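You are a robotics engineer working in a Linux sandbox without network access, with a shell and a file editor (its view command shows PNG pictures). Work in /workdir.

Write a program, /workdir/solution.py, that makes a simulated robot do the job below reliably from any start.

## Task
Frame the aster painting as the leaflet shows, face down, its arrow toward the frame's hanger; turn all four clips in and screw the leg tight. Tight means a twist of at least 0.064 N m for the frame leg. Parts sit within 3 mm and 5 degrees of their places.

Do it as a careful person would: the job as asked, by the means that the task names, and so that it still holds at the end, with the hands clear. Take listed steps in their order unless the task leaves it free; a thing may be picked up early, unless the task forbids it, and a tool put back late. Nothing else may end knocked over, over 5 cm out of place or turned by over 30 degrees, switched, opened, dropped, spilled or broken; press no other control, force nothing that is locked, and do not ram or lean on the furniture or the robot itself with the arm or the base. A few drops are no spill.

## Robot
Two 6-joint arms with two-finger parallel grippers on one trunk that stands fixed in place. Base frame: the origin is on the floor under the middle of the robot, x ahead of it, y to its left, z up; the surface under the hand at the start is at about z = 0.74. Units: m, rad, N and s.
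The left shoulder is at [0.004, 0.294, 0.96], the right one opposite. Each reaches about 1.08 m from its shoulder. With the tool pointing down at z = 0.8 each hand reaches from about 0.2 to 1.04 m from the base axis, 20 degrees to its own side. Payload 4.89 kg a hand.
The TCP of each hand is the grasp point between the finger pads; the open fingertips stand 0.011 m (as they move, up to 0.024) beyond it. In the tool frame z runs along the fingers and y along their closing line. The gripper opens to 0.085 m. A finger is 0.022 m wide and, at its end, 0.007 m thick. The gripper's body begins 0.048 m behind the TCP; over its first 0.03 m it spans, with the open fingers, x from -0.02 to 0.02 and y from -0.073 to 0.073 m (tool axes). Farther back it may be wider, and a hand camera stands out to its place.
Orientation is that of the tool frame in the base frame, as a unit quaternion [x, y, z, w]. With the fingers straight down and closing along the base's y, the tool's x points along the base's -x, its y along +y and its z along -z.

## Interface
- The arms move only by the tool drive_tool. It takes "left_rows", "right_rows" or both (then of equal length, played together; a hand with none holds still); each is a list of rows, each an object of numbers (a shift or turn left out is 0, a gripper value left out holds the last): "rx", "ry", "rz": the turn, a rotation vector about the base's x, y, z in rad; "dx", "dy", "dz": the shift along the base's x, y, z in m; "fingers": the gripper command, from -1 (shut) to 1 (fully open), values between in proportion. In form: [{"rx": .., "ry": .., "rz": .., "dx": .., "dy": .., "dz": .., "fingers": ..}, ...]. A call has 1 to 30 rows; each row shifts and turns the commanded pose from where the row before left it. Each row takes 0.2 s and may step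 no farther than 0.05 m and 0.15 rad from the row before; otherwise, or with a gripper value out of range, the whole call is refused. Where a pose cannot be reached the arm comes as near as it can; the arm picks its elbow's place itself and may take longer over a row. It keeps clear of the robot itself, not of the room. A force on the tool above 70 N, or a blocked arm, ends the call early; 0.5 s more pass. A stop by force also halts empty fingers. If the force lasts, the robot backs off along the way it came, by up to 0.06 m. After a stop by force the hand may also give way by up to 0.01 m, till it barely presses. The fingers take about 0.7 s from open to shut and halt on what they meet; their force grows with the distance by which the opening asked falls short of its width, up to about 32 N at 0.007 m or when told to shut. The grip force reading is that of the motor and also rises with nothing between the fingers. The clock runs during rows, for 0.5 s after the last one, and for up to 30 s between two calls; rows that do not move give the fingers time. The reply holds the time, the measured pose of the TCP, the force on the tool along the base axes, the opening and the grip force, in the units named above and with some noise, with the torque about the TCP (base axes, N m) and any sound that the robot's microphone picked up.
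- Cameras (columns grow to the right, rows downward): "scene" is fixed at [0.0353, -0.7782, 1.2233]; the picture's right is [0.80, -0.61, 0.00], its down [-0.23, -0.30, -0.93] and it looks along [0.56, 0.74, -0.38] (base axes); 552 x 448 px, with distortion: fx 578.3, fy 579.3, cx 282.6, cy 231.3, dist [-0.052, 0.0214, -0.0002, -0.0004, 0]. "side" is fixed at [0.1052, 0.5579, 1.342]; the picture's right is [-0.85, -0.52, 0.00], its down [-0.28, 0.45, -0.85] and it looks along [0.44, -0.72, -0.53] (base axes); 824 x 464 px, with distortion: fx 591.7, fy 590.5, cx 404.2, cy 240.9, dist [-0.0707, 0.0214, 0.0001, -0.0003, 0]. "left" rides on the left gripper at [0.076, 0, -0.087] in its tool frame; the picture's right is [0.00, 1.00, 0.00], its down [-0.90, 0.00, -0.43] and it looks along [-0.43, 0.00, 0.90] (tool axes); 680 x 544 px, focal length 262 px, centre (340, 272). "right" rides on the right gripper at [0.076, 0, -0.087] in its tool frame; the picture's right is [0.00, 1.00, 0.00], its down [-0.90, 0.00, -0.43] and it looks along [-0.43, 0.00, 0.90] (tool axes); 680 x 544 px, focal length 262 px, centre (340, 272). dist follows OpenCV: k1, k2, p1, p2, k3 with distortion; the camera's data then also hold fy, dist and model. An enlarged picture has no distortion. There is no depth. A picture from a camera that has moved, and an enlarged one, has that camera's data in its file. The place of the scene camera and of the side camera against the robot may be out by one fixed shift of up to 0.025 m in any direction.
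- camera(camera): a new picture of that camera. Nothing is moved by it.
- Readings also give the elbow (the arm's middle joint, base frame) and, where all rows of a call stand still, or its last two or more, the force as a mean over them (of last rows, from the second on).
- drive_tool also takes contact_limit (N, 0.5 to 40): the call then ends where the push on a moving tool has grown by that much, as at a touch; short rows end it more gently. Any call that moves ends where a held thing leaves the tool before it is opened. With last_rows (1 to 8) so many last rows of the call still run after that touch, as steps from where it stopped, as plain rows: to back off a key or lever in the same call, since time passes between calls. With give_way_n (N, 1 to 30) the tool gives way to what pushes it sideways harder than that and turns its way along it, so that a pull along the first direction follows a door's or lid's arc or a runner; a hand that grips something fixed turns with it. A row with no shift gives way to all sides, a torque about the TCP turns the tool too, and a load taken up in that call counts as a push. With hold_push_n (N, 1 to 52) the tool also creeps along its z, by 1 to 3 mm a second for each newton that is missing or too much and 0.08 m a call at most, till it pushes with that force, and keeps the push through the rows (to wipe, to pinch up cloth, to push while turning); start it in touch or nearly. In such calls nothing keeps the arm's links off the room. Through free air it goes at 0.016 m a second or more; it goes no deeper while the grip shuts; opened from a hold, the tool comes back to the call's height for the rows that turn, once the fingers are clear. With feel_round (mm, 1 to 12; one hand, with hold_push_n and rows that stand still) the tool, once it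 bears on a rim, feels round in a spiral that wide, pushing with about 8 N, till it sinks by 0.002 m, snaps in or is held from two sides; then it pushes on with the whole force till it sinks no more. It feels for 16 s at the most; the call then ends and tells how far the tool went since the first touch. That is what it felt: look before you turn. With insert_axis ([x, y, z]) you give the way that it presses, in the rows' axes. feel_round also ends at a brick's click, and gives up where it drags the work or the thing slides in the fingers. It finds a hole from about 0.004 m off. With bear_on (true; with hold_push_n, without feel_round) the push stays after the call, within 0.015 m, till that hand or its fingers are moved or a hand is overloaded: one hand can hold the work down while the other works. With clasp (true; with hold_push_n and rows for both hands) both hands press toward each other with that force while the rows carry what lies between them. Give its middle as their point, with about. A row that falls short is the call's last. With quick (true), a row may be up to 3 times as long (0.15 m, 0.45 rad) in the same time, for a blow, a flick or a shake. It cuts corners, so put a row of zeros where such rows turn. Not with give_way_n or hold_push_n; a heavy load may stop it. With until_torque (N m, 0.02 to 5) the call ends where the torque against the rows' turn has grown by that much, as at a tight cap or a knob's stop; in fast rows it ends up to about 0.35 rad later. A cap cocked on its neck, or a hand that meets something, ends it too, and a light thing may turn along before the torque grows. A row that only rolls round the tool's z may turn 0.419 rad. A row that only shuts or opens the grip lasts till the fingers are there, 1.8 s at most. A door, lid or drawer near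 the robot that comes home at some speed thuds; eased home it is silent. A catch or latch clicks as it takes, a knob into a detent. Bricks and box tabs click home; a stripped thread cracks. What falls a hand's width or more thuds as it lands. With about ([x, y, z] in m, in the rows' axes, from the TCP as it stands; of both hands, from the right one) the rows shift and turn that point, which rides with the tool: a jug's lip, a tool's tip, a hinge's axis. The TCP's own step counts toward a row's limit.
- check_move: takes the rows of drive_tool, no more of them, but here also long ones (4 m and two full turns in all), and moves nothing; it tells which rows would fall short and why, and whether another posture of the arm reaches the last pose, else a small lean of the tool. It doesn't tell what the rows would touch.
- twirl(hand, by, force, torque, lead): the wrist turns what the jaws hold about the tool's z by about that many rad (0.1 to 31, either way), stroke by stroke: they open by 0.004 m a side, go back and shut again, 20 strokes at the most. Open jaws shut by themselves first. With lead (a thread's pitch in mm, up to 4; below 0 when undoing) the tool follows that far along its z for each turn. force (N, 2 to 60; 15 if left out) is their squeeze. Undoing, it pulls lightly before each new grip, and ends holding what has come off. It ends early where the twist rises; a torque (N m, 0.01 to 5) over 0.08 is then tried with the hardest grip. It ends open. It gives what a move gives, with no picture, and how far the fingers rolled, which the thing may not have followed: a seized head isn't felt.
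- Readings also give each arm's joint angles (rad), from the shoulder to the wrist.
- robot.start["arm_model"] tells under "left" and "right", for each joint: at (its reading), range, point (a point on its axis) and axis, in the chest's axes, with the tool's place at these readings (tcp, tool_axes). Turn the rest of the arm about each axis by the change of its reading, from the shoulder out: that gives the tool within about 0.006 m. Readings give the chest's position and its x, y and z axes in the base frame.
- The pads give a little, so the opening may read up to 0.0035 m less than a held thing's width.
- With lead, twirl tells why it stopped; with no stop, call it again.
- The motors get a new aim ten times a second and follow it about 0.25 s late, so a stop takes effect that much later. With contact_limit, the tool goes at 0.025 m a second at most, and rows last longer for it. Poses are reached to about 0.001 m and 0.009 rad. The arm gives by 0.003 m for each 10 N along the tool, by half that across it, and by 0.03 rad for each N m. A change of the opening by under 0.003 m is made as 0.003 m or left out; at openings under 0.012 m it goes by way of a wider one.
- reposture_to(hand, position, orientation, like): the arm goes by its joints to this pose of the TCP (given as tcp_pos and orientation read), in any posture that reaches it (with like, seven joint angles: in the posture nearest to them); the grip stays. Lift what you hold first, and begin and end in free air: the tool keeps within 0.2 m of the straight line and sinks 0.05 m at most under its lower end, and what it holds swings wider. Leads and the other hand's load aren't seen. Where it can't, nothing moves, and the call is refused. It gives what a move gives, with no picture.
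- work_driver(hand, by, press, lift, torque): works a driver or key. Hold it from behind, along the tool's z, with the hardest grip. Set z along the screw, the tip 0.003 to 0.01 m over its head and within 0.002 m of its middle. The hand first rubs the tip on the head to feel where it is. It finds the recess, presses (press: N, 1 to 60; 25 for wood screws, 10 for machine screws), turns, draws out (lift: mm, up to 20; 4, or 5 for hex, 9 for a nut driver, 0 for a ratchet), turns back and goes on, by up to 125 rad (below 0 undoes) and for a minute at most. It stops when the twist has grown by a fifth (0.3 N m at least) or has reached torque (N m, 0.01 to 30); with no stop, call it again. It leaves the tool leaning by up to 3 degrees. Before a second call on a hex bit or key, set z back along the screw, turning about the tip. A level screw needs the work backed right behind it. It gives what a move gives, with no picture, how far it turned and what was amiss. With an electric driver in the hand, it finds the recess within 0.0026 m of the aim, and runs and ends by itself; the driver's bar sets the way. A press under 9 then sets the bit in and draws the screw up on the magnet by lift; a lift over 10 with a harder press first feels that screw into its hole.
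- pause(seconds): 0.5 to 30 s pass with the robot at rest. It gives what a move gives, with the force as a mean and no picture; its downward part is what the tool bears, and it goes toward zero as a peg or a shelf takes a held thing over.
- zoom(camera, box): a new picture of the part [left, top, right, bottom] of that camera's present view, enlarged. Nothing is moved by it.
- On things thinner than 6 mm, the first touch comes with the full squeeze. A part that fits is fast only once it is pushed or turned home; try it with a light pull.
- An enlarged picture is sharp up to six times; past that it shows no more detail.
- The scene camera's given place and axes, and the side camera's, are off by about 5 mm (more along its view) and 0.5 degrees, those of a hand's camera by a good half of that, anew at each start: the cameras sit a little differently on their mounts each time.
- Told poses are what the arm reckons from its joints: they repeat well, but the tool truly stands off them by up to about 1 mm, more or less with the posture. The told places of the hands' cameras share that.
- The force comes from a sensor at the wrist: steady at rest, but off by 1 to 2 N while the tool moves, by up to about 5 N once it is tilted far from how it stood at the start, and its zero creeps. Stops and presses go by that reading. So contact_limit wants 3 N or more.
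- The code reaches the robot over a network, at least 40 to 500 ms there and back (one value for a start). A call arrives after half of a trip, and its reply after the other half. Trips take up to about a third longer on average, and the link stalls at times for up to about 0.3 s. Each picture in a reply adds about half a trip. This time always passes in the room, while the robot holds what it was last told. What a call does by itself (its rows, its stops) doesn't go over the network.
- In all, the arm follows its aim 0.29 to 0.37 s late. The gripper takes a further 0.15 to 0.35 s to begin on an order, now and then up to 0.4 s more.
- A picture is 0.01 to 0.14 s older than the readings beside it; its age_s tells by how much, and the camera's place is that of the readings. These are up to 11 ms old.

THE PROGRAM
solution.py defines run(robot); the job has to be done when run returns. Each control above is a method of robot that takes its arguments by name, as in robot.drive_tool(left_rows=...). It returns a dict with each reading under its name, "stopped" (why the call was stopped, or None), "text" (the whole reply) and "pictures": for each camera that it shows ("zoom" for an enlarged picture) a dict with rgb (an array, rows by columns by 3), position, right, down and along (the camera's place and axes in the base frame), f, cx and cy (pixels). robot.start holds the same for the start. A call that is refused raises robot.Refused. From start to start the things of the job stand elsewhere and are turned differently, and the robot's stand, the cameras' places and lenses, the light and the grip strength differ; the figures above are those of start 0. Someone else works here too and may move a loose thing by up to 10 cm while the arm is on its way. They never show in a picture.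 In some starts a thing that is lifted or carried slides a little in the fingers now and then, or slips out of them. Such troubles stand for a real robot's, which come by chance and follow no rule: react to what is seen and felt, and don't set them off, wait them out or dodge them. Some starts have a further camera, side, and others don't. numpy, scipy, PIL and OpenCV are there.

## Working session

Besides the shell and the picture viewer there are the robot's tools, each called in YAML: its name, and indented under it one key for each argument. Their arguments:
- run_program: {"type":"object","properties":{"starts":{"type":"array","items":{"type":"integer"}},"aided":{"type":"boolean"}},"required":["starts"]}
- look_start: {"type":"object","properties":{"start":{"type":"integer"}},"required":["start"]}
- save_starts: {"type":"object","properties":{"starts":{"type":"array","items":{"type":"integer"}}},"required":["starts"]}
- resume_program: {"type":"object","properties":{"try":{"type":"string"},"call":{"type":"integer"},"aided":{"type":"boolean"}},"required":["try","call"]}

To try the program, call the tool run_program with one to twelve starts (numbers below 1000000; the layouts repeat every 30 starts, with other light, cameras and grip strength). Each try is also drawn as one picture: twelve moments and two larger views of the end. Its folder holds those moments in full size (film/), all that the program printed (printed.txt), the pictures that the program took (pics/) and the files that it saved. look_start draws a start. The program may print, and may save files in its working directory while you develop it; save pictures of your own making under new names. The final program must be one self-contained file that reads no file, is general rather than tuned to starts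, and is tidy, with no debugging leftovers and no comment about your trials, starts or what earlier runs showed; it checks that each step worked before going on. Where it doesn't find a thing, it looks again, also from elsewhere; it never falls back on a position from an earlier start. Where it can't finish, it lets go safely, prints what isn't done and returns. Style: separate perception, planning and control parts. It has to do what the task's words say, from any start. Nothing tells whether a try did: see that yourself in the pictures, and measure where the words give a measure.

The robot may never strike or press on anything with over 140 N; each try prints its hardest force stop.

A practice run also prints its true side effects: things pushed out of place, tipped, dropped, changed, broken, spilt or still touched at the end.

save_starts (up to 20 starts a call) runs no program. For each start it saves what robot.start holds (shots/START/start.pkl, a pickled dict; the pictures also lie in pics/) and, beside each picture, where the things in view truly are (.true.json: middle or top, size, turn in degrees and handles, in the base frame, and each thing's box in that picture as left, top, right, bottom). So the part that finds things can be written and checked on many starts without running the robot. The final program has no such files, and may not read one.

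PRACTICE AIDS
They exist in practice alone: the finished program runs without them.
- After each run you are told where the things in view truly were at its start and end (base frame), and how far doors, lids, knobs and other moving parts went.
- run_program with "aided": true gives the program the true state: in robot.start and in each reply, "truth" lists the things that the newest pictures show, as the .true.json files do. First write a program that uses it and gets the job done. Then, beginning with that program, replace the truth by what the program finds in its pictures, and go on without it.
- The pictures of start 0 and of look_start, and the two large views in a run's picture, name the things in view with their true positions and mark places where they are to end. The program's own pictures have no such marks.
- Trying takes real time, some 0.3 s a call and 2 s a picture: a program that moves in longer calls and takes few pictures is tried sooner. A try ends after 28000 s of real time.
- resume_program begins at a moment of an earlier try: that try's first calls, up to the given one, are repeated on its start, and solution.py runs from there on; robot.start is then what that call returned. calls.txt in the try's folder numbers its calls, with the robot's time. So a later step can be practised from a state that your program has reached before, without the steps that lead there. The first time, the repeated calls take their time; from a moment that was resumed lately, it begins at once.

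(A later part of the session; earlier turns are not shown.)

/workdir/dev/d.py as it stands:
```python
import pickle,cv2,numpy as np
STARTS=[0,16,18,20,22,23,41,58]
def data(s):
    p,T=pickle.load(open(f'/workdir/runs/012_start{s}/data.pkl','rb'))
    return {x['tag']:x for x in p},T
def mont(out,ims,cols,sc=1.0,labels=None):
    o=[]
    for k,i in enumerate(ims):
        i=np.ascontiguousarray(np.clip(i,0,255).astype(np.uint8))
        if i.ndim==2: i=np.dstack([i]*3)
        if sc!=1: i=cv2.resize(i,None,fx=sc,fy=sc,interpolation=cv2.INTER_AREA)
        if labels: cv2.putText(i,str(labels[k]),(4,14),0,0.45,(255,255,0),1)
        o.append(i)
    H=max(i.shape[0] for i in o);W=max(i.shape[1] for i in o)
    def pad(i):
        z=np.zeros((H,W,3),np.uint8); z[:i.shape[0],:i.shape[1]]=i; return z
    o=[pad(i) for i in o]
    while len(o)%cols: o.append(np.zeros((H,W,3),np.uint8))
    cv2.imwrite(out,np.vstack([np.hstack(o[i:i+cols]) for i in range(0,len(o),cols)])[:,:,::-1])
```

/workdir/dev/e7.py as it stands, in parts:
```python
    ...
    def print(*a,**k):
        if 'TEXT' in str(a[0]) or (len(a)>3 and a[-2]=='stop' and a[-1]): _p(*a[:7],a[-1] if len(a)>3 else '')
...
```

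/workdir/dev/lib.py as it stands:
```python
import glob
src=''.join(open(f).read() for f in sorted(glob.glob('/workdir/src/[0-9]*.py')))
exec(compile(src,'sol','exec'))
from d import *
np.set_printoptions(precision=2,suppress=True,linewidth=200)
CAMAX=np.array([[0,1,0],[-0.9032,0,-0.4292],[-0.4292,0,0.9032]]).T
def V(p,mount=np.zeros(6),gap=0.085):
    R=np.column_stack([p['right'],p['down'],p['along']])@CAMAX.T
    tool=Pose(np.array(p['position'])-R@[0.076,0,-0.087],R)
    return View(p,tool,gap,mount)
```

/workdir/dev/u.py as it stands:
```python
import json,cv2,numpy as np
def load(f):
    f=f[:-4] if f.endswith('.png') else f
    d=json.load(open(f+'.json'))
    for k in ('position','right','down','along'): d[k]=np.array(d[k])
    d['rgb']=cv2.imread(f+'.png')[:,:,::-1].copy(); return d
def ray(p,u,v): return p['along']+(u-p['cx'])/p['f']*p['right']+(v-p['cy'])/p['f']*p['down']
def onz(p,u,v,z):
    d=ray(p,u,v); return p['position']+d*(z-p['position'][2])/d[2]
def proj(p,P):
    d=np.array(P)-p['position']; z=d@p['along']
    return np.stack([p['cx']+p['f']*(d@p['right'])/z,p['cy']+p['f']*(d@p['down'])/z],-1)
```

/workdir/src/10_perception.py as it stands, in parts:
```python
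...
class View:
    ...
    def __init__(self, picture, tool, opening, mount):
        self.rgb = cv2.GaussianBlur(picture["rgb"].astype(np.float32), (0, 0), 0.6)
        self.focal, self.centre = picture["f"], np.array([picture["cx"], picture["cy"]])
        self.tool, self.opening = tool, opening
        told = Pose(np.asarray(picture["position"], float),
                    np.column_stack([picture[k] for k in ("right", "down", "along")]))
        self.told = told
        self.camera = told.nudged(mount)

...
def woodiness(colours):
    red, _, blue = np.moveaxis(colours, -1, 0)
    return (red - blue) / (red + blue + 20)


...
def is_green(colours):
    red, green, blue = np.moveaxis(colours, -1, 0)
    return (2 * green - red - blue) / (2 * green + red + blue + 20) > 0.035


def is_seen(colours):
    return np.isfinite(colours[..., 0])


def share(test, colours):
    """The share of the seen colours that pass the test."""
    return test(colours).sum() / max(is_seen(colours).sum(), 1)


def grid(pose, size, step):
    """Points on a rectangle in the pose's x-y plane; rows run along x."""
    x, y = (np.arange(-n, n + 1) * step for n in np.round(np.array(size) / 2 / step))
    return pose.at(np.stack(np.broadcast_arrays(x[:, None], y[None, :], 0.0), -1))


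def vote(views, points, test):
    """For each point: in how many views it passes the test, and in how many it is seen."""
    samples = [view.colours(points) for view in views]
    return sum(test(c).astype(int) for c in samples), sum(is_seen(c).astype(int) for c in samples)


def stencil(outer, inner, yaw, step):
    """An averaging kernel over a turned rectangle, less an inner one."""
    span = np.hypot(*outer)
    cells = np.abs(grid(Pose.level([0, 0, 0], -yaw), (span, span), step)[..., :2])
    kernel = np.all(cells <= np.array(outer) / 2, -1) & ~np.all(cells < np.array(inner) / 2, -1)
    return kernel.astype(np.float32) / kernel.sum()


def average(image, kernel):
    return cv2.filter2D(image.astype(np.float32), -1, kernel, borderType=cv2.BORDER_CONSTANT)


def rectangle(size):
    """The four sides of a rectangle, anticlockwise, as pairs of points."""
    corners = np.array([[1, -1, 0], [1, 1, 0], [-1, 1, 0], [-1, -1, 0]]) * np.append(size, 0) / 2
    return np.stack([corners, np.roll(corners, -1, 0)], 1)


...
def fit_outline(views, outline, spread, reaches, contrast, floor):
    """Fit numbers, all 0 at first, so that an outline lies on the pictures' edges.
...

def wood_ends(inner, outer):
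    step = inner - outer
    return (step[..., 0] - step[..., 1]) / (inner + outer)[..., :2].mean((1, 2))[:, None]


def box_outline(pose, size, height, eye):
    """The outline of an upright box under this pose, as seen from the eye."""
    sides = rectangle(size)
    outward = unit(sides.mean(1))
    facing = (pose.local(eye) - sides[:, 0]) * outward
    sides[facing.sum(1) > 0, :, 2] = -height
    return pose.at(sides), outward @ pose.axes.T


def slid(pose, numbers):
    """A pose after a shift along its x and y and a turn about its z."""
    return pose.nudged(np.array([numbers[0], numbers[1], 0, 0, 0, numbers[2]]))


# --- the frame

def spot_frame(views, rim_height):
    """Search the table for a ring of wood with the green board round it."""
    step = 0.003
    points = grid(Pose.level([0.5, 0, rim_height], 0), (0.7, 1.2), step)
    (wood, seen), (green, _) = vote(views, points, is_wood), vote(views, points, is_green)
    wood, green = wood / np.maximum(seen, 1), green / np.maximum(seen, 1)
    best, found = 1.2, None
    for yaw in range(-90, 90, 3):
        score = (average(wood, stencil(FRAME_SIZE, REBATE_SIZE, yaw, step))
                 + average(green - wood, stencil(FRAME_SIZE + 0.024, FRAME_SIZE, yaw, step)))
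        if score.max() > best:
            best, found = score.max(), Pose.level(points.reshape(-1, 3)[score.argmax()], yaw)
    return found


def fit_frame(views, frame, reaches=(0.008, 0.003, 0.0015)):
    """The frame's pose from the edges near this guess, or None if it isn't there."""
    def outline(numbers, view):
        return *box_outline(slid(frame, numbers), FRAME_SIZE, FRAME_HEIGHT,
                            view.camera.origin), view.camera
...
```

View /workdir/tmp/m1.png

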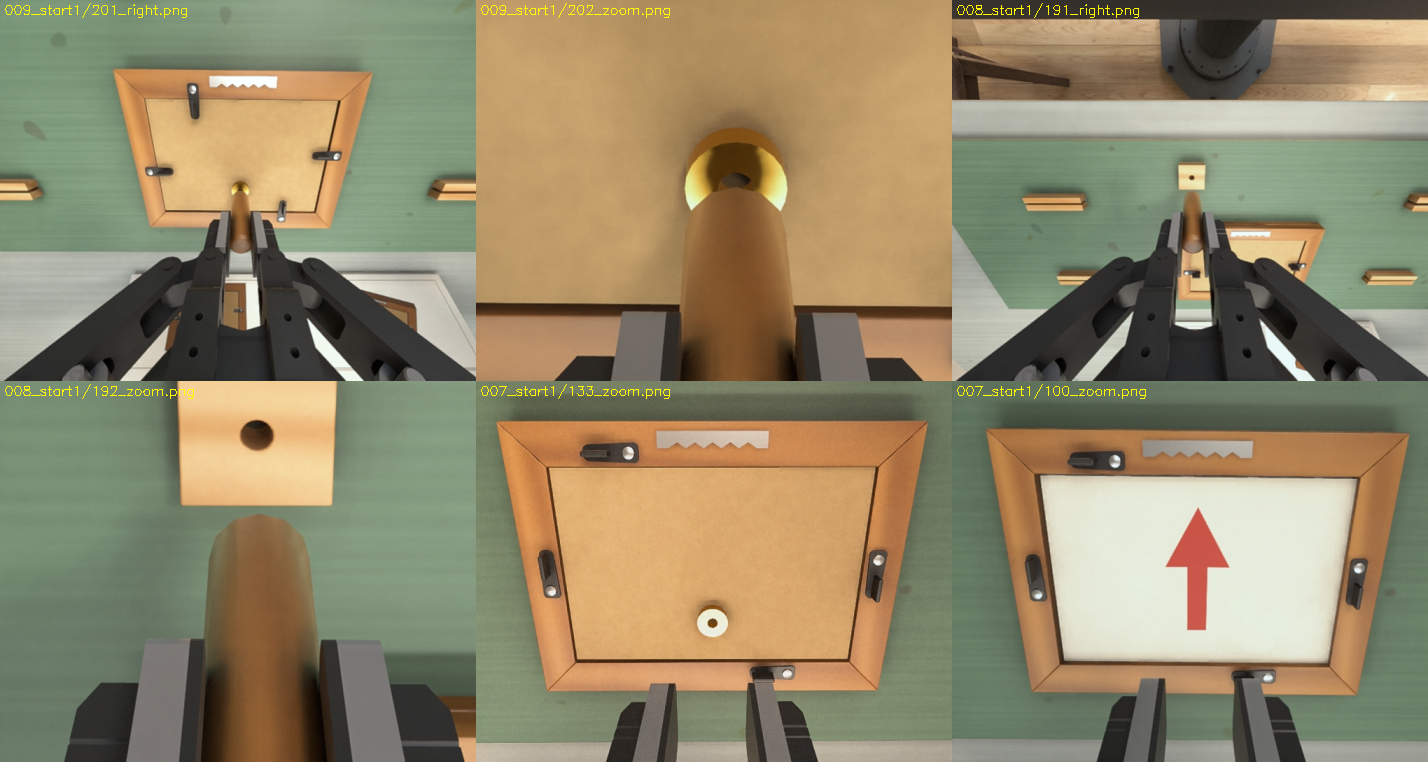

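```bash
cd /workdir/src; cat > 00_head.py <<'EOF'
"""Frame the aster painting: lay in the four sheets, turn the clips in, screw the leg on.

The file has five parts: what is known of the kit and the gripper, perception,
planning, control, and the job that ties them together. Lengths are in metres,
angles in degrees unless a name says otherwise.
"""
from dataclasses import dataclass

import cv2
import numpy as np
from scipy import ndimage
from scipy.optimize import least_squares
from scipy.spatial.transform import Rotation

# ---------------------------------------------------------------------------
# The kit, the gripper and basic geometry
# ---------------------------------------------------------------------------

X, Y, Z = np.eye(3)

BOARD_HEIGHT_GUESS = 0.748      # of the green drawing board; measured before the work begins

# The frame's own axes: x points away from the hanger, z = 0 is its rim.
FRAME_SIZE = np.array([0.142, 0.192])
FRAME_HEIGHT = 0.016
REBATE_SIZE = np.array([0.104, 0.154])
REBATE_DEPTH = 0.010

# A sheet's own axes are the frame's once it lies in it as the leaflet shows.
SHEET_SIZE = np.array([0.102, 0.152])
THICKNESS = {"pane": 0.002, "mount": 0.002, "painting": 0.002, "backboard": 0.003}
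STACK = tuple(THICKNESS)        # the leaflet's order, from the front of the frame to its back
BOSS_RADIUS, BOSS_HEIGHT = 0.0085, 0.006

HOLDER_SIZE = np.array([0.020, 0.060])      # the slotted blocks that the sheets stand in
BLOCK_SIZE = np.array([0.026, 0.026])       # the block that the leg stands on
STAND_HEIGHT = 0.012

SCREW_RADIUS = 0.003
FIN_REACH, FIN_HEIGHT = 0.014, 0.012        # a clip's grip: from its screw, over the rim
LEG_WIDTH, LEG_LENGTH, STUD_LENGTH = 0.015, 0.062, 0.005

FULL_OPENING = 0.085
CAMERA_IN_TOOL = np.array([0.076, 0.0, -0.087])


def turn(axis, degrees):
    return Rotation.from_rotvec(np.radians(degrees) * np.asarray(axis, float)).as_matrix()


def unit(vector):
    return vector / np.linalg.norm(vector, axis=-1, keepdims=True)


def sign(value):
    return 1.0 if value >= 0 else -1.0


def wrap(degrees, period=360.0):
    return (degrees + period / 2) % period - period / 2


def heading(vector):
    return np.degrees(np.arctan2(vector[1], vector[0]))


def axes_from(x, z):
    """Right-handed axes with this z, and x as near to the given one as can be."""
    z = unit(np.asarray(z, float))
    y = unit(np.cross(z, x))
    return np.column_stack([np.cross(y, z), y, z])


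def fingertip(opening):
    """How far the fingertips stand beyond the TCP; they swing back as they open."""
    link, swing = 0.057, max(opening / 2 - 0.005, 0.0)
    return 0.0237 - link + np.sqrt(link ** 2 - swing ** 2)


@dataclass(frozen=True, eq=False)
class Pose:
    """A place and a set of axes (the columns)."""
    origin: np.ndarray
    axes: np.ndarray

    @staticmethod
    def level(origin, yaw=0.0):
        return Pose(np.asarray(origin, float), turn(Z, yaw))

    x = property(lambda self: self.axes[:, 0])
    y = property(lambda self: self.axes[:, 1])
    z = property(lambda self: self.axes[:, 2])

    def at(self, local):
        return self.origin + np.asarray(local, float) @ self.axes.T

    def local(self, points):
        return (np.asarray(points, float) - self.origin) @ self.axes

    def moved_to(self, origin):
        return Pose(np.asarray(origin, float), self.axes)

    def shifted(self, shift):
        return self.moved_to(self.origin + shift)

    def turned(self, rotation, about=None):
        about = self.origin if about is None else about
        return Pose(about + rotation @ (self.origin - about), rotation @ self.axes)

    def carrying(self, other):
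        """The pose that is `other` when told in this pose's axes."""
        return Pose(self.at(other.origin), self.axes @ other.axes)

    def relative(self, other):
        """`other` told in this pose's axes."""
        return Pose(self.local(other.origin), self.axes.T @ other.axes)

    def nudged(self, change):
        """Shifted and turned in its own axes by six numbers (m, rad)."""
        change = np.asarray(change, float)
        return self.carrying(Pose(change[:3], Rotation.from_rotvec(change[3:]).as_matrix()))

    def step_to(self, other):
        """The shift and the rotation vector (rad) that lead to another pose."""
        return other.origin - self.origin, Rotation.from_matrix(other.axes @ self.axes.T).as_rotvec()


EOF
python3 - <<'EOF'
s=open('10_perception.py').read()
s=s[:s.index('def wood_ends')]
s=s.replace("self.camera = told.nudged(mount)","self.camera = self.told.nudged(mount)").replace("""        told = Pose(np.asarray(picture["position"], float),
                    np.column_stack([picture[k] for k in ("right", "down", "along")]))
        self.told = told
""","""        self.told = Pose(np.asarray(picture["position"], float),
                         np.column_stack([picture[k] for k in ("right", "down", "along")]))
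""")
s=s.replace('''def is_seen(colours):''','''def is_red(colours):
    red, green, blue = np.moveaxis(colours, -1, 0)
    return (red - green > 0.25 * (red + green)) & (green - blue < 0.3 * (red - green))


def is_violet(colours):
    _, green, blue = np.moveaxis(colours, -1, 0)
    return blue > 1.05 * green + 3


def is_odd(colours):
    """Which colours differ in hue from the most common one."""
    hue = colours / (colours.sum(-1, keepdims=True) + 20)
    return np.abs(hue - np.nanmedian(hue.reshape(-1, 3), 0)).sum(-1) > 0.14


def is_seen(colours):''')
s+='''def wood_ends(inner, outer):
    step = inner - outer
    return (step[..., 0] - step[..., 1]) / (inner + outer)[..., :2].mean((1, 2))[:, None]


def colour_changes(inner, outer):
    return np.abs(inner - outer).mean(-1) / (inner + outer).mean((1, 2))[:, None]


def slid(pose, numbers):
    """A pose after a shift along its x and y and a turn about its z."""
    return pose.nudged([numbers[0], numbers[1], 0, 0, 0, numbers[2]])


def outline_of(pose, size):
    sides = rectangle(size)
    return pose.at(sides), unit(sides.mean(1)) @ pose.axes.T


def fit_wooden_top(views, guess, size, reaches=(0.008, 0.003, 0.0015)):
    """The pose of a level wooden rectangle near the guess, or None if it isn't there."""
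    def outline(numbers, view):
        return *outline_of(slid(guess, numbers), size), view.camera

    numbers, support = fit_outline(views, outline, (0.01, 0.01, 0.1), reaches, wood_ends, 0.04)
    return slid(guess, numbers) if support > 0.6 else None


def find_ring(view, plane, size, radius):
    """The middle of the clearest circle of this radius in a patch of a plane, and its contrast."""
    step = radius / 20
    points = grid(plane, np.array(size) + 2.4 * radius, step)
    colours = np.log(view.colours(points) + 10)
    slopes = np.nan_to_num(np.stack(np.gradient(colours, axis=(0, 1))))
    score = np.zeros(points.shape[:2])
    for angle in np.radians(np.arange(0, 360, 10)):
        way = np.array([np.cos(angle), np.sin(angle)])
        across = np.sqrt(np.abs(np.tensordot(way, slopes, 1)).mean(-1))
        score += ndimage.shift(across, -20 * way, order=1) / 36
    best = np.unravel_index(ndimage.gaussian_filter(score, 0.8).argmax(), score.shape)
    return points[best], score[best] / max(np.median(score), 1e-6)


# --- the frame

def spot_frame(views, rim_height):
    """Search the table for a ring of wood with the green board round it."""
    step = 0.003
    points = grid(Pose.level([0.5, 0, rim_height]), (0.7, 1.2), step)
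    (wood, seen), (green, _) = vote(views, points, is_wood), vote(views, points, is_green)
    wood, green = wood / np.maximum(seen, 1), green / np.maximum(seen, 1)
    best, found = 1.2, None
    for yaw in range(-90, 90, 3):
        score = (average(wood, stencil(FRAME_SIZE, REBATE_SIZE, yaw, step))
                 + average(green - wood, stencil(FRAME_SIZE + 0.024, FRAME_SIZE, yaw, step)))
        if score.max() > best:
            best, found = score.max(), Pose.level(points.reshape(-1, 3)[score.argmax()], yaw)
    return found


def calibrate(views, frame, height_known):
    """The camera's error on its mount and the frame's pose, from views all round it."""
    def placed(numbers):
        return slid(frame, numbers).shifted(numbers[3] * Z)

    def outline(numbers, view):
        return *outline_of(placed(numbers), FRAME_SIZE), view.told.nudged(numbers[4:])

    spread = (0.01, 0.01, 0.1, 1e-5 if height_known else 0.02) + (0.004,) * 3 + (0.008,) * 3
    numbers, support = fit_outline(views, outline, spread, (0.012, 0.004, 0.0015, 0.001),
                                   wood_ends, 0.04)
    return (numbers[4:], placed(numbers)) if support > 0.8 else None


def facing_from_hanger(view, frame):
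    """The frame's pose with its x away from the hanger, or None if no hanger shows."""
    bare = [share(is_wood, view.colours(grid(frame.shifted(side * 0.065 * frame.x),
                                             (0.004, 0.036), 0.001))) for side in (-1, 1)]
    if abs(bare[0] - bare[1]) < 0.4:
        return None
    return frame if bare[0] < bare[1] else frame.turned(turn(Z, 180))


@dataclass(frozen=True, eq=False)
class Clip:
    """A turn clip in the frame's axes: its screw, and the way that it points."""
    screw: np.ndarray
    pointing: float

    @property
    def inward(self):
        across = np.argmax(np.abs(self.screw[:2]) - REBATE_SIZE / 2)
        return heading(-sign(self.screw[across]) * np.eye(3)[across])

    @property
    def to_go(self):
        return wrap(self.inward - self.pointing)


def find_clips(view, frame):
    """The turn clips in sight: dark bars with a bright screw head at one end, on the rim."""
    step = 0.0005
    plane = frame.shifted(0.0015 * Z)
    points = grid(plane, FRAME_SIZE - 0.003, step)
    local = frame.local(points)
    colours = view.colours(points)
    beyond_rebate = (np.abs(local[..., :2]) - REBATE_SIZE / 2).max(-1)
    metal = (woodiness(colours) < 0.17) & ~is_green(colours) & (beyond_rebate > -0.022)
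    labels, count = ndimage.label(ndimage.binary_opening(metal, iterations=3))
    light = np.log(np.nan_to_num(colours.mean(-1)) + 10)
    radii = np.linalg.norm(grid(Pose.level([0, 0, 0]), (0.01, 0.01), step), axis=-1)
    head, plate = radii < SCREW_RADIUS, (radii > SCREW_RADIUS) & (radii < SCREW_RADIUS + 0.0015)
    headness = average(light, head / head.sum() - plate / plate.sum())
    clips = []
    for label in range(1, count + 1):
        blob = labels == label
        spots = local[blob][:, :2]
        length = max(cv2.minAreaRect(spots.astype(np.float32))[1])
        on_rim = np.where(blob & (beyond_rebate > 0.002), headness, 0)
        if 0.018 < length < 0.040 and on_rim.max() > 0.2:
            screw = local[np.unravel_index(on_rim.argmax(), on_rim.shape)] * [1, 1, 0]
            clips.append(Clip(screw, heading(spots.mean(0) - screw[:2])))
    return clips


def find_boss(view, frame):
    """The middle of the boss's top on a backboard that lies in the frame, or None."""
    top = frame.shifted((sum(THICKNESS.values()) - REBATE_DEPTH + BOSS_HEIGHT) * Z)
    middle, contrast = find_ring(view, top, (0.07, 0.03), BOSS_RADIUS)
    return middle if contrast > 1.6 else None


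# --- the sheets and their stands

def find_stands(views, board):
    """The tops of the holders and of the leg's block: what hides the board in every view."""
    step = 0.0015
    points = grid(board, (0.6, 1.0), step)
    green = vote(views, points, is_green)[0] > 0
    wood = vote(views, points, is_wood)[0] > 0
    covered = ndimage.binary_fill_holes(green) & ~green & wood
    labels, count = ndimage.label(ndimage.binary_opening(covered, np.ones((7, 7))))
    holders, blocks = [], []
    for label in range(1, count + 1):
        middle, size, angle = cv2.minAreaRect(points[labels == label][:, :2].astype(np.float32))
        yaw = wrap(angle + (90 if size[0] > size[1] else 0), 180)
        top = [*middle, board.origin[2] + STAND_HEIGHT]
        if np.all(np.abs(np.sort(size) - HOLDER_SIZE) < [0.010, 0.020]):
            holders.append(Pose.level(top, yaw))
        elif np.all(np.abs(size - BLOCK_SIZE) < 0.009):
            blocks.append(Pose.level(top, wrap(yaw, 90)))
    return holders, blocks


def fit_standing(view, holder):
    """The sheet in a holder, x up and z toward the camera, or None if none stands there."""
    foot = holder.origin - STAND_HEIGHT * Z
    toward = holder.x * sign(holder.local(view.camera.origin)[0])
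    upright = Pose(foot + SHEET_SIZE[0] / 2 * Z, axes_from(Z, toward))

    def placed(numbers):
        return upright.shifted(numbers[0] * upright.y).turned(
            turn(upright.y, np.degrees(numbers[1])), foot)

    def outline(numbers, view):
        sides, outward = outline_of(placed(numbers), SHEET_SIZE)
        return sides[[0, 1, 3]], outward[[0, 1, 3]], view.camera

    fits = [fit_outline([view], lambda numbers, view: outline(numbers + [shift, 0], view),
                        (0.01, 0.03), (0.006, 0.003, 0.002), colour_changes, 0.015) + (shift,)
            for shift in (0.0, -0.01, 0.01, -0.02, 0.02)]
    numbers, support, shift = max(fits, key=lambda fit: fit[1])
    return placed(numbers + [shift, 0]) if support > 0.4 else None


def read_face(view, face):
    """What sheet this face (z toward the camera) belongs to, and the sheet's own pose.

    The pose is None for the backboard's blank side, which tells nothing of the boss.
    """
    points = grid(face, SHEET_SIZE - 0.014, 0.001)
    colours = view.colours(points)
    x, y = np.moveaxis(face.local(points)[..., :2], -1, 0)
    ends, window = np.abs(y) > 0.061, (np.abs(x) < 0.028) & (np.abs(y) > 0.036) & (np.abs(y) < 0.05)

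    def posed(x_sign, z_sign):
        return Pose(face.origin, axes_from(sign(x_sign) * face.x, z_sign * face.z))

    if share(is_wood, colours[ends | window]) > 0.6:
        boss = ndimage.binary_opening(is_odd(colours) & (np.abs(y) < 0.02), iterations=2)
        return "backboard", posed(x[boss].mean(), 1) if boss.sum() > 80 else None
    if share(is_green, colours[window]) > 0.5:
        return "pane" if share(is_green, colours[ends]) > 0.5 else "mount", face
    red, violet = is_red(colours), is_violet(colours)
    if red.sum() > max(violet.sum(), 200):
        widths = red.sum(1)
        rows = np.flatnonzero(widths)
        head = x[widths > 0.7 * widths.max(), 0].mean() - x[rows, 0].mean()
        return "painting", posed(-head, 1)
    if violet.sum() > 200:
        return "painting", posed(-x[violet].mean(), -1)
    return None, None


'''
open('10_perception.py','w').write(s)
EOF
cd ../dev; cat > t5.py <<'EOF'
from lib import *
import time
for s in STARTS:
    P,T=data(s); F=np.array(T['picture frame']['centre']); F[2]=0.764
    M={};G={}
    for side in('left','right'): M[side],G[side]=calibrate([V(P[f'cal{i}_{side}']) for i in range(5)],Pose.level(F,0),True)
    W=lambda t,side:V(P[f'{t}_{side}'],M[side])
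    t=time.time()
    H,B=find_stands([W(t,side) for side in M for t in('side0','side1','side2')],Pose.level(F-0.016*Z))
    print(s,'holders',[((h.origin-F)[:2]*1e3).round(0).tolist()+[round(heading(h.x))] for h in H],'blocks',[((h.origin-F)[:2]*1e3).round(0).tolist() for h in B],'%.1fs'%(time.time()-t))
    for h in H:
        side='left' if h.origin[1]>F[1] else 'right'
        v=W('pre0' if h.origin[0]>F[0] else 'pre1',side)
        g=fit_wooden_top([v],h,HOLDER_SIZE,(0.004,0.002,0.001))
        o='   fit %s'%(None if g is None else (((g.origin-F)[:2]*1e3).round(1),round(heading(g.x),2)),)
        v=W('side0',side); t=time.time(); f=fit_standing(v,g or h)
        if f is not None:
            k,p=read_face(v,f); o+=' sheet %s lean %.1f %s %s %.1fs'%((f.origin-F)*1e3,np.degrees(f.x[0]),k,None if p is None else (p.x.round(),p.z.round()),time.time()-t)
        print(o,'frame',(G[side].origin-F)[:2]*1e3)
    for side in M:
        v=W('cal1',side); f=facing_from_hanger(v,G[side]); print('   clips',heading(f.x).round(1),[((c.screw[:2]*1e3).round(1).tolist(),round(c.to_go)) for c in find_clips(v,f)])
    b=fit_wooden_top([W('legz','right')],B[0],BLOCK_SIZE,(0.004,0.002,0.001)) if B else None; print('   block',b and (b.origin-F)*1e3)
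EOF
python3 t5.py 2>&1 | cut -c1-190 | sed 's/array//g; s/np.float64//g'
```

```text
0 holders [[-106.0, 241.0, 0], [-105.0, -238.0, 0], [29.0, 244.0, 0], [31.0, -239.0, 0]] blocks [[-141.0, -68.0]] 0.5s
   fit None sheet [-106.24  242.39   35.  ] lean -0.6 backboard (([-0.,  0.,  1.]), ([-1.,  0., -0.])) 0.1s frame [-0.73  0.63]
   fit None sheet [-104.29 -237.32   35.  ] lean 0.8 pane (([0., 0., 1.]), ([-1.,  0.,  0.])) 0.1s frame [0.31 1.71]
   fit None sheet [ 27.99 240.57  35.  ] lean -0.6 mount (([-0.,  0.,  1.]), ([-1.,  0., -0.])) 0.1s frame [-0.73  0.63]
   fit None sheet [  31.37 -237.57   35.  ] lean 0.7 painting (([-0.,  0., -1.]), ([ 1., -0., -0.])) 0.1s frame [0.31 1.71]
   clips -0.0 [([-8.0, 83.0], -89), ([8.0, -83.0], -90), ([58.5, 42.0], -85)]
   clips 0.0 [([8.5, -83.5], -87), ([58.5, 42.0], -86)]
   block None
16 holders [[-107.0, -244.0, 0], [-105.0, 240.0, 0], [28.0, -242.0, 0], [29.0, 240.0, 0]] blocks [[-141.0, -70.0]] 0.5s
   fit (([-106.5, -246.4]), (-0.03)) sheet [-107.3  -242.39   34.99] lean -0.9 pane (([-0.,  0.,  1.]), ([-1.,  0., -0.])) 0.1s frame [-1.55 -1.85]
   fit None sheet [-107.12  239.38   34.96] lean -2.4 backboard (([-0.,  0.,  1.]), ([-1.,  0., -0.])) 0.1s frame [-0.16 -0.44]
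   fit None sheet [  28.23 -241.94   35.  ] lean 0.5 painting (([-0.,  0., -1.]), ([ 1., -0., -0.])) 0.1s frame [-1.55 -1.85]
   fit (([ 29.9, 244.4]), (-0.47)) sheet [ 28.98 239.47  34.99] lean -1.0 mount (([-0.,  0.,  1.]), ([-1.,  0., -0.])) 0.1s frame [-0.16 -0.44]
   clips -0.1 [([-58.0, -38.0], 89), ([-8.0, 83.0], -89), ([8.5, -83.0], -88), ([58.5, 42.0], -86)]
   clips -0.1 [([-58.5, -37.5], 85), ([8.0, -83.0], -89), ([58.5, 42.0], -85)]
   block None
18 holders [[-105.0, 241.0, 0], [-104.0, -241.0, 0], [30.0, 243.0, 0], [32.0, -240.0, 0]] blocks [[-139.0, -70.0]] 0.5s
   fit None sheet [-107.09  240.51   34.96] lean -2.3 backboard (([-0.,  0.,  1.]), ([-1.,  0., -0.])) 0.1s frame [0.31 0.45]
   fit (([-103.4, -245.3]), (0.36)) sheet [-104.28 -240.66   34.99] lean -0.9 pane (([-0., -0.,  1.]), ([-1., -0., -0.])) 0.2s frame [ 1.28 -0.04]
   fit None sheet [ 28.9  240.75  34.99] lean -1.2 mount (([-0.,  0.,  1.]), ([-1.,  0., -0.])) 0.1s frame [0.31 0.45]
   fit (([  31.3, -245. ]), (0.23)) sheet [  32.05 -238.84   34.99] lean 0.8 painting (([-0., -0., -1.]), ([ 1.,  0., -0.])) 0.1s frame [ 1.28 -0.04]
   clips 0.0 [([58.5, 42.0], -85)]
   clips 0.2 [([58.5, 42.0], -86)]
   block None
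20 holders [[-105.0, -239.0, 0], [-106.0, 239.0, 0], [30.0, -243.0, 0], [32.0, 240.0, 0]] blocks [[-142.0, -70.0]] 0.6s
   fit None sheet [-105.56 -239.12   35.  ] lean -0.6 pane (([-0.,  0.,  1.]), ([-1.,  0., -0.])) 0.1s frame [-0.12  0.87]
   fit None sheet [-107.44  239.     34.97] lean -1.9 backboard (([-0.,  0.,  1.]), ([-1.,  0., -0.])) 0.1s frame [-0.54 -0.91]
   fit None sheet [  30.67 -238.58   35.  ] lean 0.8 painting (([-0.,  0., -1.]), ([ 1., -0., -0.])) 0.1s frame [-0.12  0.87]
   fit (([ 30.4, 244. ]), (-0.23)) sheet [ 29.77 238.8   35.  ] lean -0.7 mount (([-0.,  0.,  1.]), ([-1.,  0., -0.])) 0.1s frame [-0.54 -0.91]
   clips -0.2 [([-8.0, 83.5], -88), ([8.0, -82.5], -92), ([58.0, 42.5], -89)]
   clips 0.0 [([-58.0, -38.0], 87), ([-8.0, 83.0], -89), ([8.0, -83.0], -91), ([58.5, 42.0], -86)]
   block None
22 holders [[-106.0, 239.0, 0], [-105.0, -239.0, 0], [29.0, 242.0, 0], [31.0, -241.0, 0]] blocks [[-139.0, -71.0]] 0.5s
   fit None sheet [-107.49  240.48   34.97] lean -2.0 backboard (([-0.,  0.,  1.]), ([-1.,  0., -0.])) 0.1s frame [-0.21  0.4 ]
   fit None sheet [-105.23 -239.96   35.  ] lean -0.3 pane (([-0.,  0.,  1.]), ([-1.,  0., -0.])) 0.1s frame [0.53 0.54]
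   fit None sheet [ 28.65 240.83  35.  ] lean -0.7 mount (([-0.,  0.,  1.]), ([-1.,  0., -0.])) 0.1s frame [-0.21  0.4 ]
   fit None sheet [  31.55 -239.02   34.99] lean 0.9 painting (([-0.,  0., -1.]), ([ 1., -0., -0.])) 0.1s frame [0.53 0.54]
   clips 0.2 [([-58.0, -37.5], 87), ([8.0, -82.5], -93), ([58.5, 42.0], -85)]
   clips -0.0 [([-58.0, -37.5], 89), ([8.0, -83.0], -88), ([58.5, 42.5], -85)]
   block None
23 holders [[-106.0, 241.0, 0], [-106.0, -241.0, 0], [30.0, -242.0, 0], [30.0, 242.0, 0]] blocks [[-140.0, -70.0]] 0.5s
   fit (([-104.6,  246.9]), (0.02)) sheet [-106.78  240.56   34.95] lean -2.4 backboard (([-0., -0.,  1.]), ([-1., -0., -0.])) 0.1s frame [0.62 0.35]
   fit None sheet [-106.11 -241.82   35.  ] lean -0.4 pane (([-0.,  0.,  1.]), ([-1.,  0., -0.])) 0.1s frame [-0.11 -1.49]
   fit None sheet [  30.45 -241.34   35.  ] lean 0.5 painting (([-0.,  0., -1.]), ([ 1., -0., -0.])) 0.1s frame [-0.11 -1.49]
   fit (([ 30.6, 245.5]), (0.16)) sheet [ 29.39 240.65  34.98] lean -1.4 mount (([-0., -0.,  1.]), ([-1., -0., -0.])) 0.1s frame [0.62 0.35]
   clips 0.0 [([-58.0, -38.0], 88), ([8.0, -83.0], -88), ([58.5, 42.0], -85)]
   clips -0.2 [([-58.0, -38.0], 87), ([-8.0, 83.5], -86), ([8.5, -83.0], -87), ([58.5, 42.0], -85)]
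   block None
41 holders [[-105.0, -244.0, 0], [-105.0, 240.0, 0], [29.0, -242.0, 0], [31.0, 240.0, 0]] blocks [[-140.0, -71.0]] 0.5s
   fit None sheet [-105.69 -240.15   35.  ] lean -0.8 pane (([-0.,  0.,  1.]), ([-1.,  0., -0.])) 0.1s frame [-0.27 -0.24]
   fit None sheet [-106.81  239.63   34.97] lean -2.0 backboard (([-0.,  0.,  1.]), ([-1.,  0., -0.])) 0.1s frame [ 0.48 -0.59]
   fit None sheet [  30.34 -240.22   34.99] lean 1.2 painting (([-0.,  0., -1.]), ([ 1., -0., -0.])) 0.1s frame [-0.27 -0.24]
   fit None sheet [ 30.13 239.6   35.  ] lean -0.7 mount (([-0.,  0.,  1.]), ([-1.,  0., -0.])) 0.1s frame [ 0.48 -0.59]
   clips -0.0 [([-58.5, -38.0], 85), ([-8.0, 83.0], -90), ([8.0, -83.0], -91), ([58.5, 42.0], -84)]
   clips 0.0 [([-58.0, -38.0], 89), ([-8.0, 83.0], -91), ([8.0, -83.0], -91), ([58.5, 42.0], -86)]
   block None
58 holders [[-107.0, 241.0, 0], [-107.0, -239.0, 0], [28.0, 241.0, 0], [28.0, -239.0, 0]] blocks [[-142.0, -69.0]] 0.6s
   fit None sheet [-107.45  238.96   35.  ] lean -0.2 backboard (([-0.,  0.,  1.]), ([-1.,  0., -0.])) 0.1s frame [-1.41  0.8 ]
   fit None sheet [-107.54 -239.09   35.  ] lean -0.3 pane (([-0.,  0.,  1.]), ([-1.,  0., -0.])) 0.1s frame [-1.72  1.26]
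   fit None sheet [ 27.06 241.03  35.  ] lean -0.8 mount (([-0.,  0.,  1.]), ([-1.,  0., -0.])) 0.1s frame [-1.41  0.8 ]
   fit None sheet [  28.46 -237.73   35.  ] lean 0.8 painting (([-0.,  0., -1.]), ([ 1., -0., -0.])) 0.1s frame [-1.72  1.26]
   clips 0.2 [([58.5, 42.0], -84)]
   clips 0.2 [([-58.0, -38.0], 88), ([-8.0, 83.0], -89), ([58.5, 42.0], -85)]
   block None
```

```bash
cd /workdir/dev; cat > t6.py <<'EOF'
from lib import *
ims=[]
for s,side in ((0,'right'),(18,'left'),(18,'right'),(58,'left')):
    P,T=data(s); F=np.array(T['picture frame']['centre']); F[2]=0.764
    M,G=calibrate([V(P[f'cal{i}_{side}']) for i in range(5)],Pose.level(F,0),True)
    v=V(P['cal1_'+side],M)
    c=v.colours(grid(G.shifted(0.0015*Z),FRAME_SIZE-0.003,0.0005))
    ims+=[np.nan_to_num(c),np.nan_to_num(woodiness(c))*500,np.nan_to_num((c[...,0]-c[...,1])/(c[...,0]+c[...,1]+20))*1000]
mont('../tmp/m1.png',ims,3)
EOF
python3 t6.py
```

```text
(no output)
```

View /workdir/tmp/m1.png

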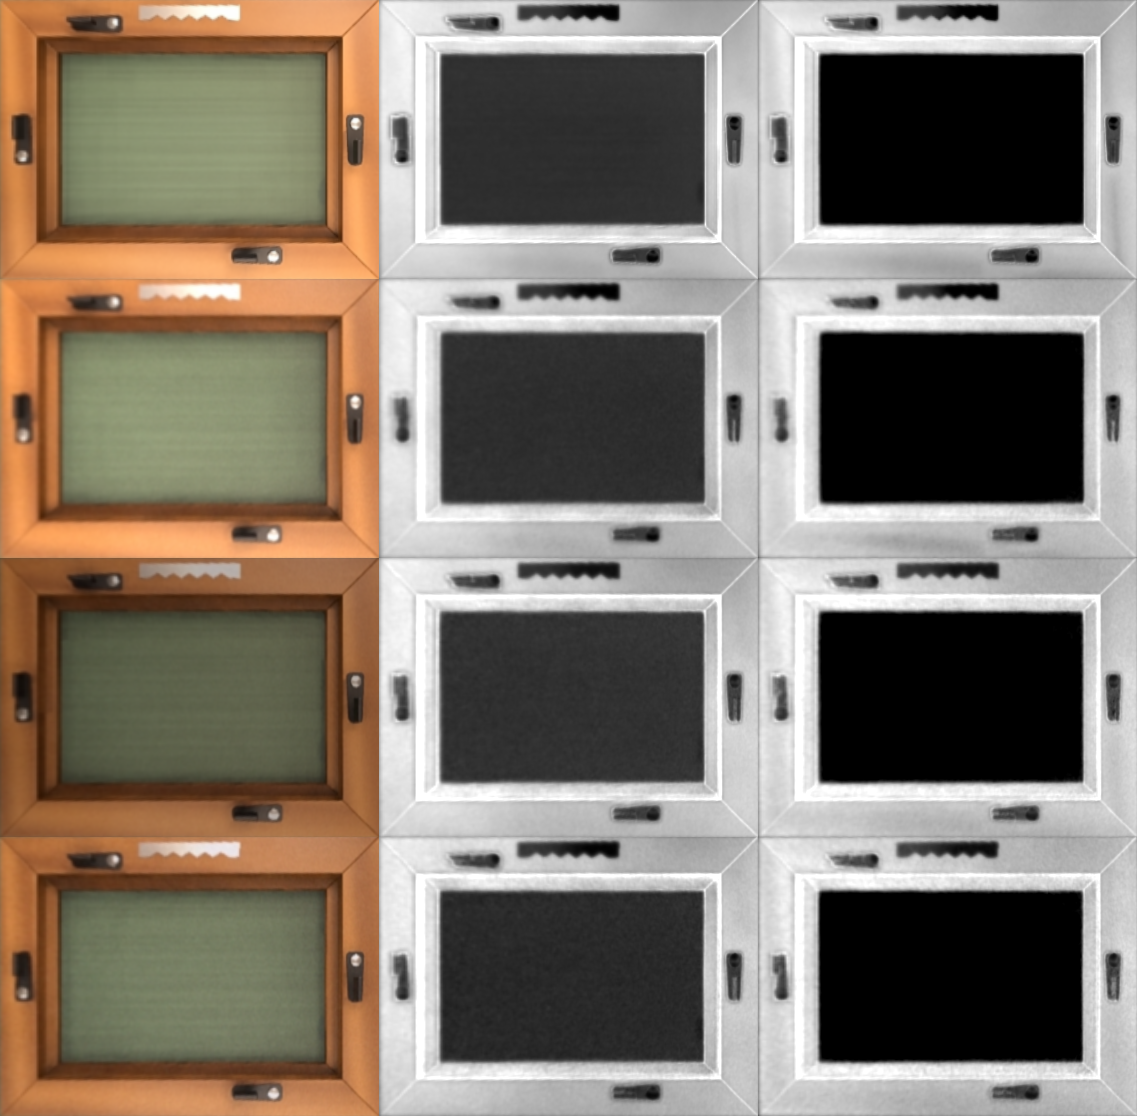

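```bash
cd /workdir/src; python3 - <<'EOF'
s=open('10_perception.py').read()
a=s.index('def find_clips'); b=s.index('def find_boss')
s=s[:a]+'''def find_clips(view, frame):
    """The turn clips in sight: dark bars with a bright screw head at one end, on the rim."""
    step = 0.0004
    points = grid(frame.shifted(0.0015 * Z), FRAME_SIZE, step)
    spots = frame.local(points)[..., :2]
    red, _, blue = np.moveaxis(view.colours(points), -1, 0)
    on_rim = ((np.abs(spots) - REBATE_SIZE / 2).max(-1) > 0.003) & np.isfinite(red)
    if on_rim.sum() < 1000:
        return []
    wood = np.median(red[on_rim])
    red, blue = np.nan_to_num(red / wood, nan=1.0), np.nan_to_num(blue / wood)
    radii = np.linalg.norm(grid(Pose.level([0, 0, 0]), (0.01, 0.01), step), axis=-1)
    head, plate = radii < SCREW_RADIUS - 0.0004, np.abs(radii - SCREW_RADIUS - 0.001) < 0.0005
    headness = (average(blue, head / head.sum()) - average(red, plate / plate.sum())) * on_rim
    darkness = np.clip(0.7 - red, 0, 0.2)
    clips = []
    while headness.max() > 0.05 and len(clips) < 4:
        screw = spots.reshape(-1, 2)[headness.argmax()]
        distance = np.linalg.norm(spots - screw, axis=-1)
        headness[distance < 0.03] = 0
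        near = (distance > 0.009) & (distance < 0.019)
        ways, weights = unit(spots[near] - screw), darkness[near]
        way = max(ways[::10], key=lambda way: weights[ways @ way > 0.96].sum())
        for _ in range(3):
            way = unit((weights * (ways @ way > 0.9)) @ ways + 1e-9 * way)
        if weights[ways @ way > 0.98].mean() > 0.08:
            clips.append(Clip(np.append(screw, 0), heading(way)))
    return clips


'''+s[b:]
open('10_perception.py','w').write(s)
EOF
cd ../dev; python3 t5.py 2>&1 | grep clips| cut -c1-190 | sed 's/array//g; s/np.float64//g'; cat > t7.py <<'EOF'
from lib import *
from u import load
for f,F,g in (('009_start1/pics/201_right',(0.449,-0.029),0.015),('007_start1/pics/133_zoom',(0.449,-0.03),0.02),('007_start1/pics/100_zoom',(0.45,-0.03),0.02)):
    v=V(load('../runs/'+f),gap=g); fr=fit_wooden_top([v],Pose.level([*F,0.764]),FRAME_SIZE)
    print(fr.origin*1e3,heading(fr.x),[((c.screw[:2]*1e3).round(1).tolist(),round(c.to_go)) for c in find_clips(v,fr)])
    top=fr.shifted(0.005*Z); m,c=find_ring(v,top,(0.07,0.03),BOSS_RADIUS); print('boss',fr.local(m)*1e3,c)
    k,p=read_face(v,fr.shifted(-0.002*Z)); print(k,p and p.axes.round(1).tolist())
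EOF
python3 t7.py
```

```text
   clips -0.0 [([-8.0, 83.2], -88), ([58.4, 42.0], -82), ([-58.0, -38.0], -15), ([8.0, -82.8], -91)]
   clips 0.0 [([-8.0, 83.2], -87), ([58.4, 42.0], -84), ([-58.0, -38.4], 16), ([8.4, -83.2], -91)]
   clips -0.1 [([-8.0, 82.8], -89), ([58.4, 42.0], -16), ([-58.0, -38.0], 86), ([8.0, -82.8], -92)]
   clips -0.1 [([-8.0, 83.2], -88), ([58.4, 42.0], 9), ([-58.0, -37.6], 28), ([8.0, -82.8], -90)]
   clips 0.0 [([-8.0, 82.8], -89), ([58.4, 41.6], 14), ([-58.0, -38.0], 28), ([8.0, -82.8], -91)]
   clips 0.2 [([-8.0, 83.2], -87), ([58.4, 42.0], -84), ([-58.0, -38.0], 29), ([8.0, -82.8], -91)]
   clips -0.2 [([-8.0, 83.2], -89), ([58.0, 42.4], 15), ([-58.0, -37.6], 16), ([8.0, -82.4], -93)]
   clips 0.0 [([-8.0, 83.2], -87), ([58.4, 42.0], -81), ([-58.0, -38.0], 28), ([8.0, -82.8], -92)]
   clips 0.2 [([58.4, 42.0], 15), ([-8.0, 82.8], -88), ([-58.0, -37.6], 27), ([8.0, -82.4], -94)]
   clips -0.0 [([-8.0, 83.2], -88), ([58.4, 42.4], -82), ([-58.0, -37.6], 28), ([8.0, -82.8], -89)]
   clips 0.0 [([-8.0, 83.2], -88), ([58.4, 42.0], -15), ([-58.0, -38.0], 28), ([-62.8, 22.4], 9)]
   clips -0.2 [([-8.0, 83.2], -89), ([58.4, 42.0], -83), ([-58.0, -38.0], 28), ([8.0, -82.8], -92)]
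   clips -0.0 [([58.4, 42.0], 16), ([-8.0, 83.2], -88), ([-58.4, -38.0], 83), ([8.0, -82.8], -92)]
   clips 0.0 [([-8.0, 83.2], -87), ([58.4, 42.0], -83), ([-58.0, -38.4], 16), ([8.0, -82.8], -93)]
   clips 0.2 [([-8.0, 83.2], -87), ([58.4, 42.0], 15), ([-58.0, -38.0], 29), ([8.4, -82.8], -92)]
   clips 0.2 [([58.4, 42.0], -84), ([-8.0, 82.8], -88), ([-58.0, -38.0], 28), ([8.0, -83.2], -90)]
[450.22 -26.45 764.  ] -0.7556971456648374 [([-57.6, -37.6], 0), ([-6.8, 84.8], 3), ([9.2, -83.2], -3)]
boss [24.65 -0.43  5.  ] 5.796483921982233
backboard [[1.0, 0.0, 0.0], [-0.0, 1.0, 0.0], [0.0, -0.0, 1.0]]Traceback (most recent call last):
  File "/workdir/dev/t7.py", line 5, in <module>
    print(fr.origin*1e3,heading(fr.x),[((c.screw[:2]*1e3).round(1).tolist(),round(c.to_go)) for c in find_clips(v,fr)])
          ^^^^^^^^^
AttributeError: 'NoneType' object has no attribute 'origin'
```

```bash
cd /workdir/src; python3 - <<'EOF'
s=open('10_perception.py').read()
s=s.replace("""    red, _, blue = np.moveaxis(view.colours(points), -1, 0)
    on_rim""","""    colours = view.colours(points)
    red, _, blue = np.moveaxis(colours, -1, 0)
    on_rim""")
s=s.replace("darkness = np.clip(0.7 - red, 0, 0.2)","metal = np.clip((0.3 - red + blue) / 0.15, 0, 1) * (red < 0.75) * ~is_green(colours)")
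s=s.replace("darkness[near]","metal[near]").replace(".mean() > 0.08:",".mean() > 0.5:")
open('10_perception.py','w').write(s)
EOF
cd ../dev; python3 t5.py 2>&1 | grep clips| cut -c1-190 | sed 's/array//g; s/np.float64//g'
```

```text
   clips -0.0 [([-8.0, 83.2], -89), ([58.4, 42.0], -86), ([-58.0, -38.0], 89), ([8.0, -82.8], -92)]
   clips 0.0 [([-8.0, 83.2], -88), ([58.4, 42.0], -87), ([-58.0, -38.4], 88), ([8.4, -83.2], -92)]
   clips -0.1 [([-8.0, 82.8], -90), ([58.4, 42.0], -87), ([-58.0, -38.0], 89), ([8.0, -82.8], -92)]
   clips -0.1 [([-8.0, 83.2], -89), ([58.4, 42.0], -87), ([-58.0, -37.6], 89), ([8.0, -82.8], -92)]
   clips 0.0 [([-8.0, 82.8], -89), ([58.4, 41.6], -86), ([-58.0, -38.0], 88), ([8.0, -82.8], -92)]
   clips 0.2 [([-8.0, 83.2], -89), ([58.4, 42.0], -87), ([-58.0, -38.0], 88), ([8.0, -82.8], -93)]
   clips -0.2 [([-8.0, 83.2], -90), ([58.0, 42.4], -88), ([-58.0, -37.6], 89), ([8.0, -82.4], -94)]
   clips 0.0 [([-8.0, 83.2], -89), ([58.4, 42.0], -86), ([-58.0, -38.0], 88), ([8.0, -82.8], -92)]
   clips 0.2 [([58.4, 42.0], -86), ([-8.0, 82.8], -90), ([-58.0, -37.6], 88), ([8.0, -82.4], -94)]
   clips -0.0 [([-8.0, 83.2], -90), ([58.4, 42.4], -87), ([-58.0, -37.6], 89), ([8.0, -82.8], -91)]
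   clips 0.0 [([-8.0, 83.2], -88), ([58.4, 42.0], -86), ([-58.0, -38.0], 88), ([8.0, -82.8], -92)]
   clips -0.2 [([-8.0, 83.2], -89), ([58.4, 42.0], -87), ([-58.0, -38.0], 88), ([8.0, -82.8], -92)]
   clips -0.0 [([58.4, 42.0], -84), ([-8.0, 83.2], -89), ([-58.4, -38.0], 87), ([8.0, -82.8], -92)]
   clips 0.0 [([-8.0, 83.2], -89), ([58.4, 42.0], -87), ([-58.0, -38.4], 88), ([8.0, -82.8], -93)]
   clips 0.2 [([-8.0, 83.2], -88), ([58.4, 42.0], -86), ([-58.0, -38.0], 88), ([8.4, -82.8], -93)]
   clips 0.2 [([58.4, 42.0], -87), ([-8.0, 82.8], -90), ([-58.0, -38.0], 88), ([8.0, -83.2], -91)]
```

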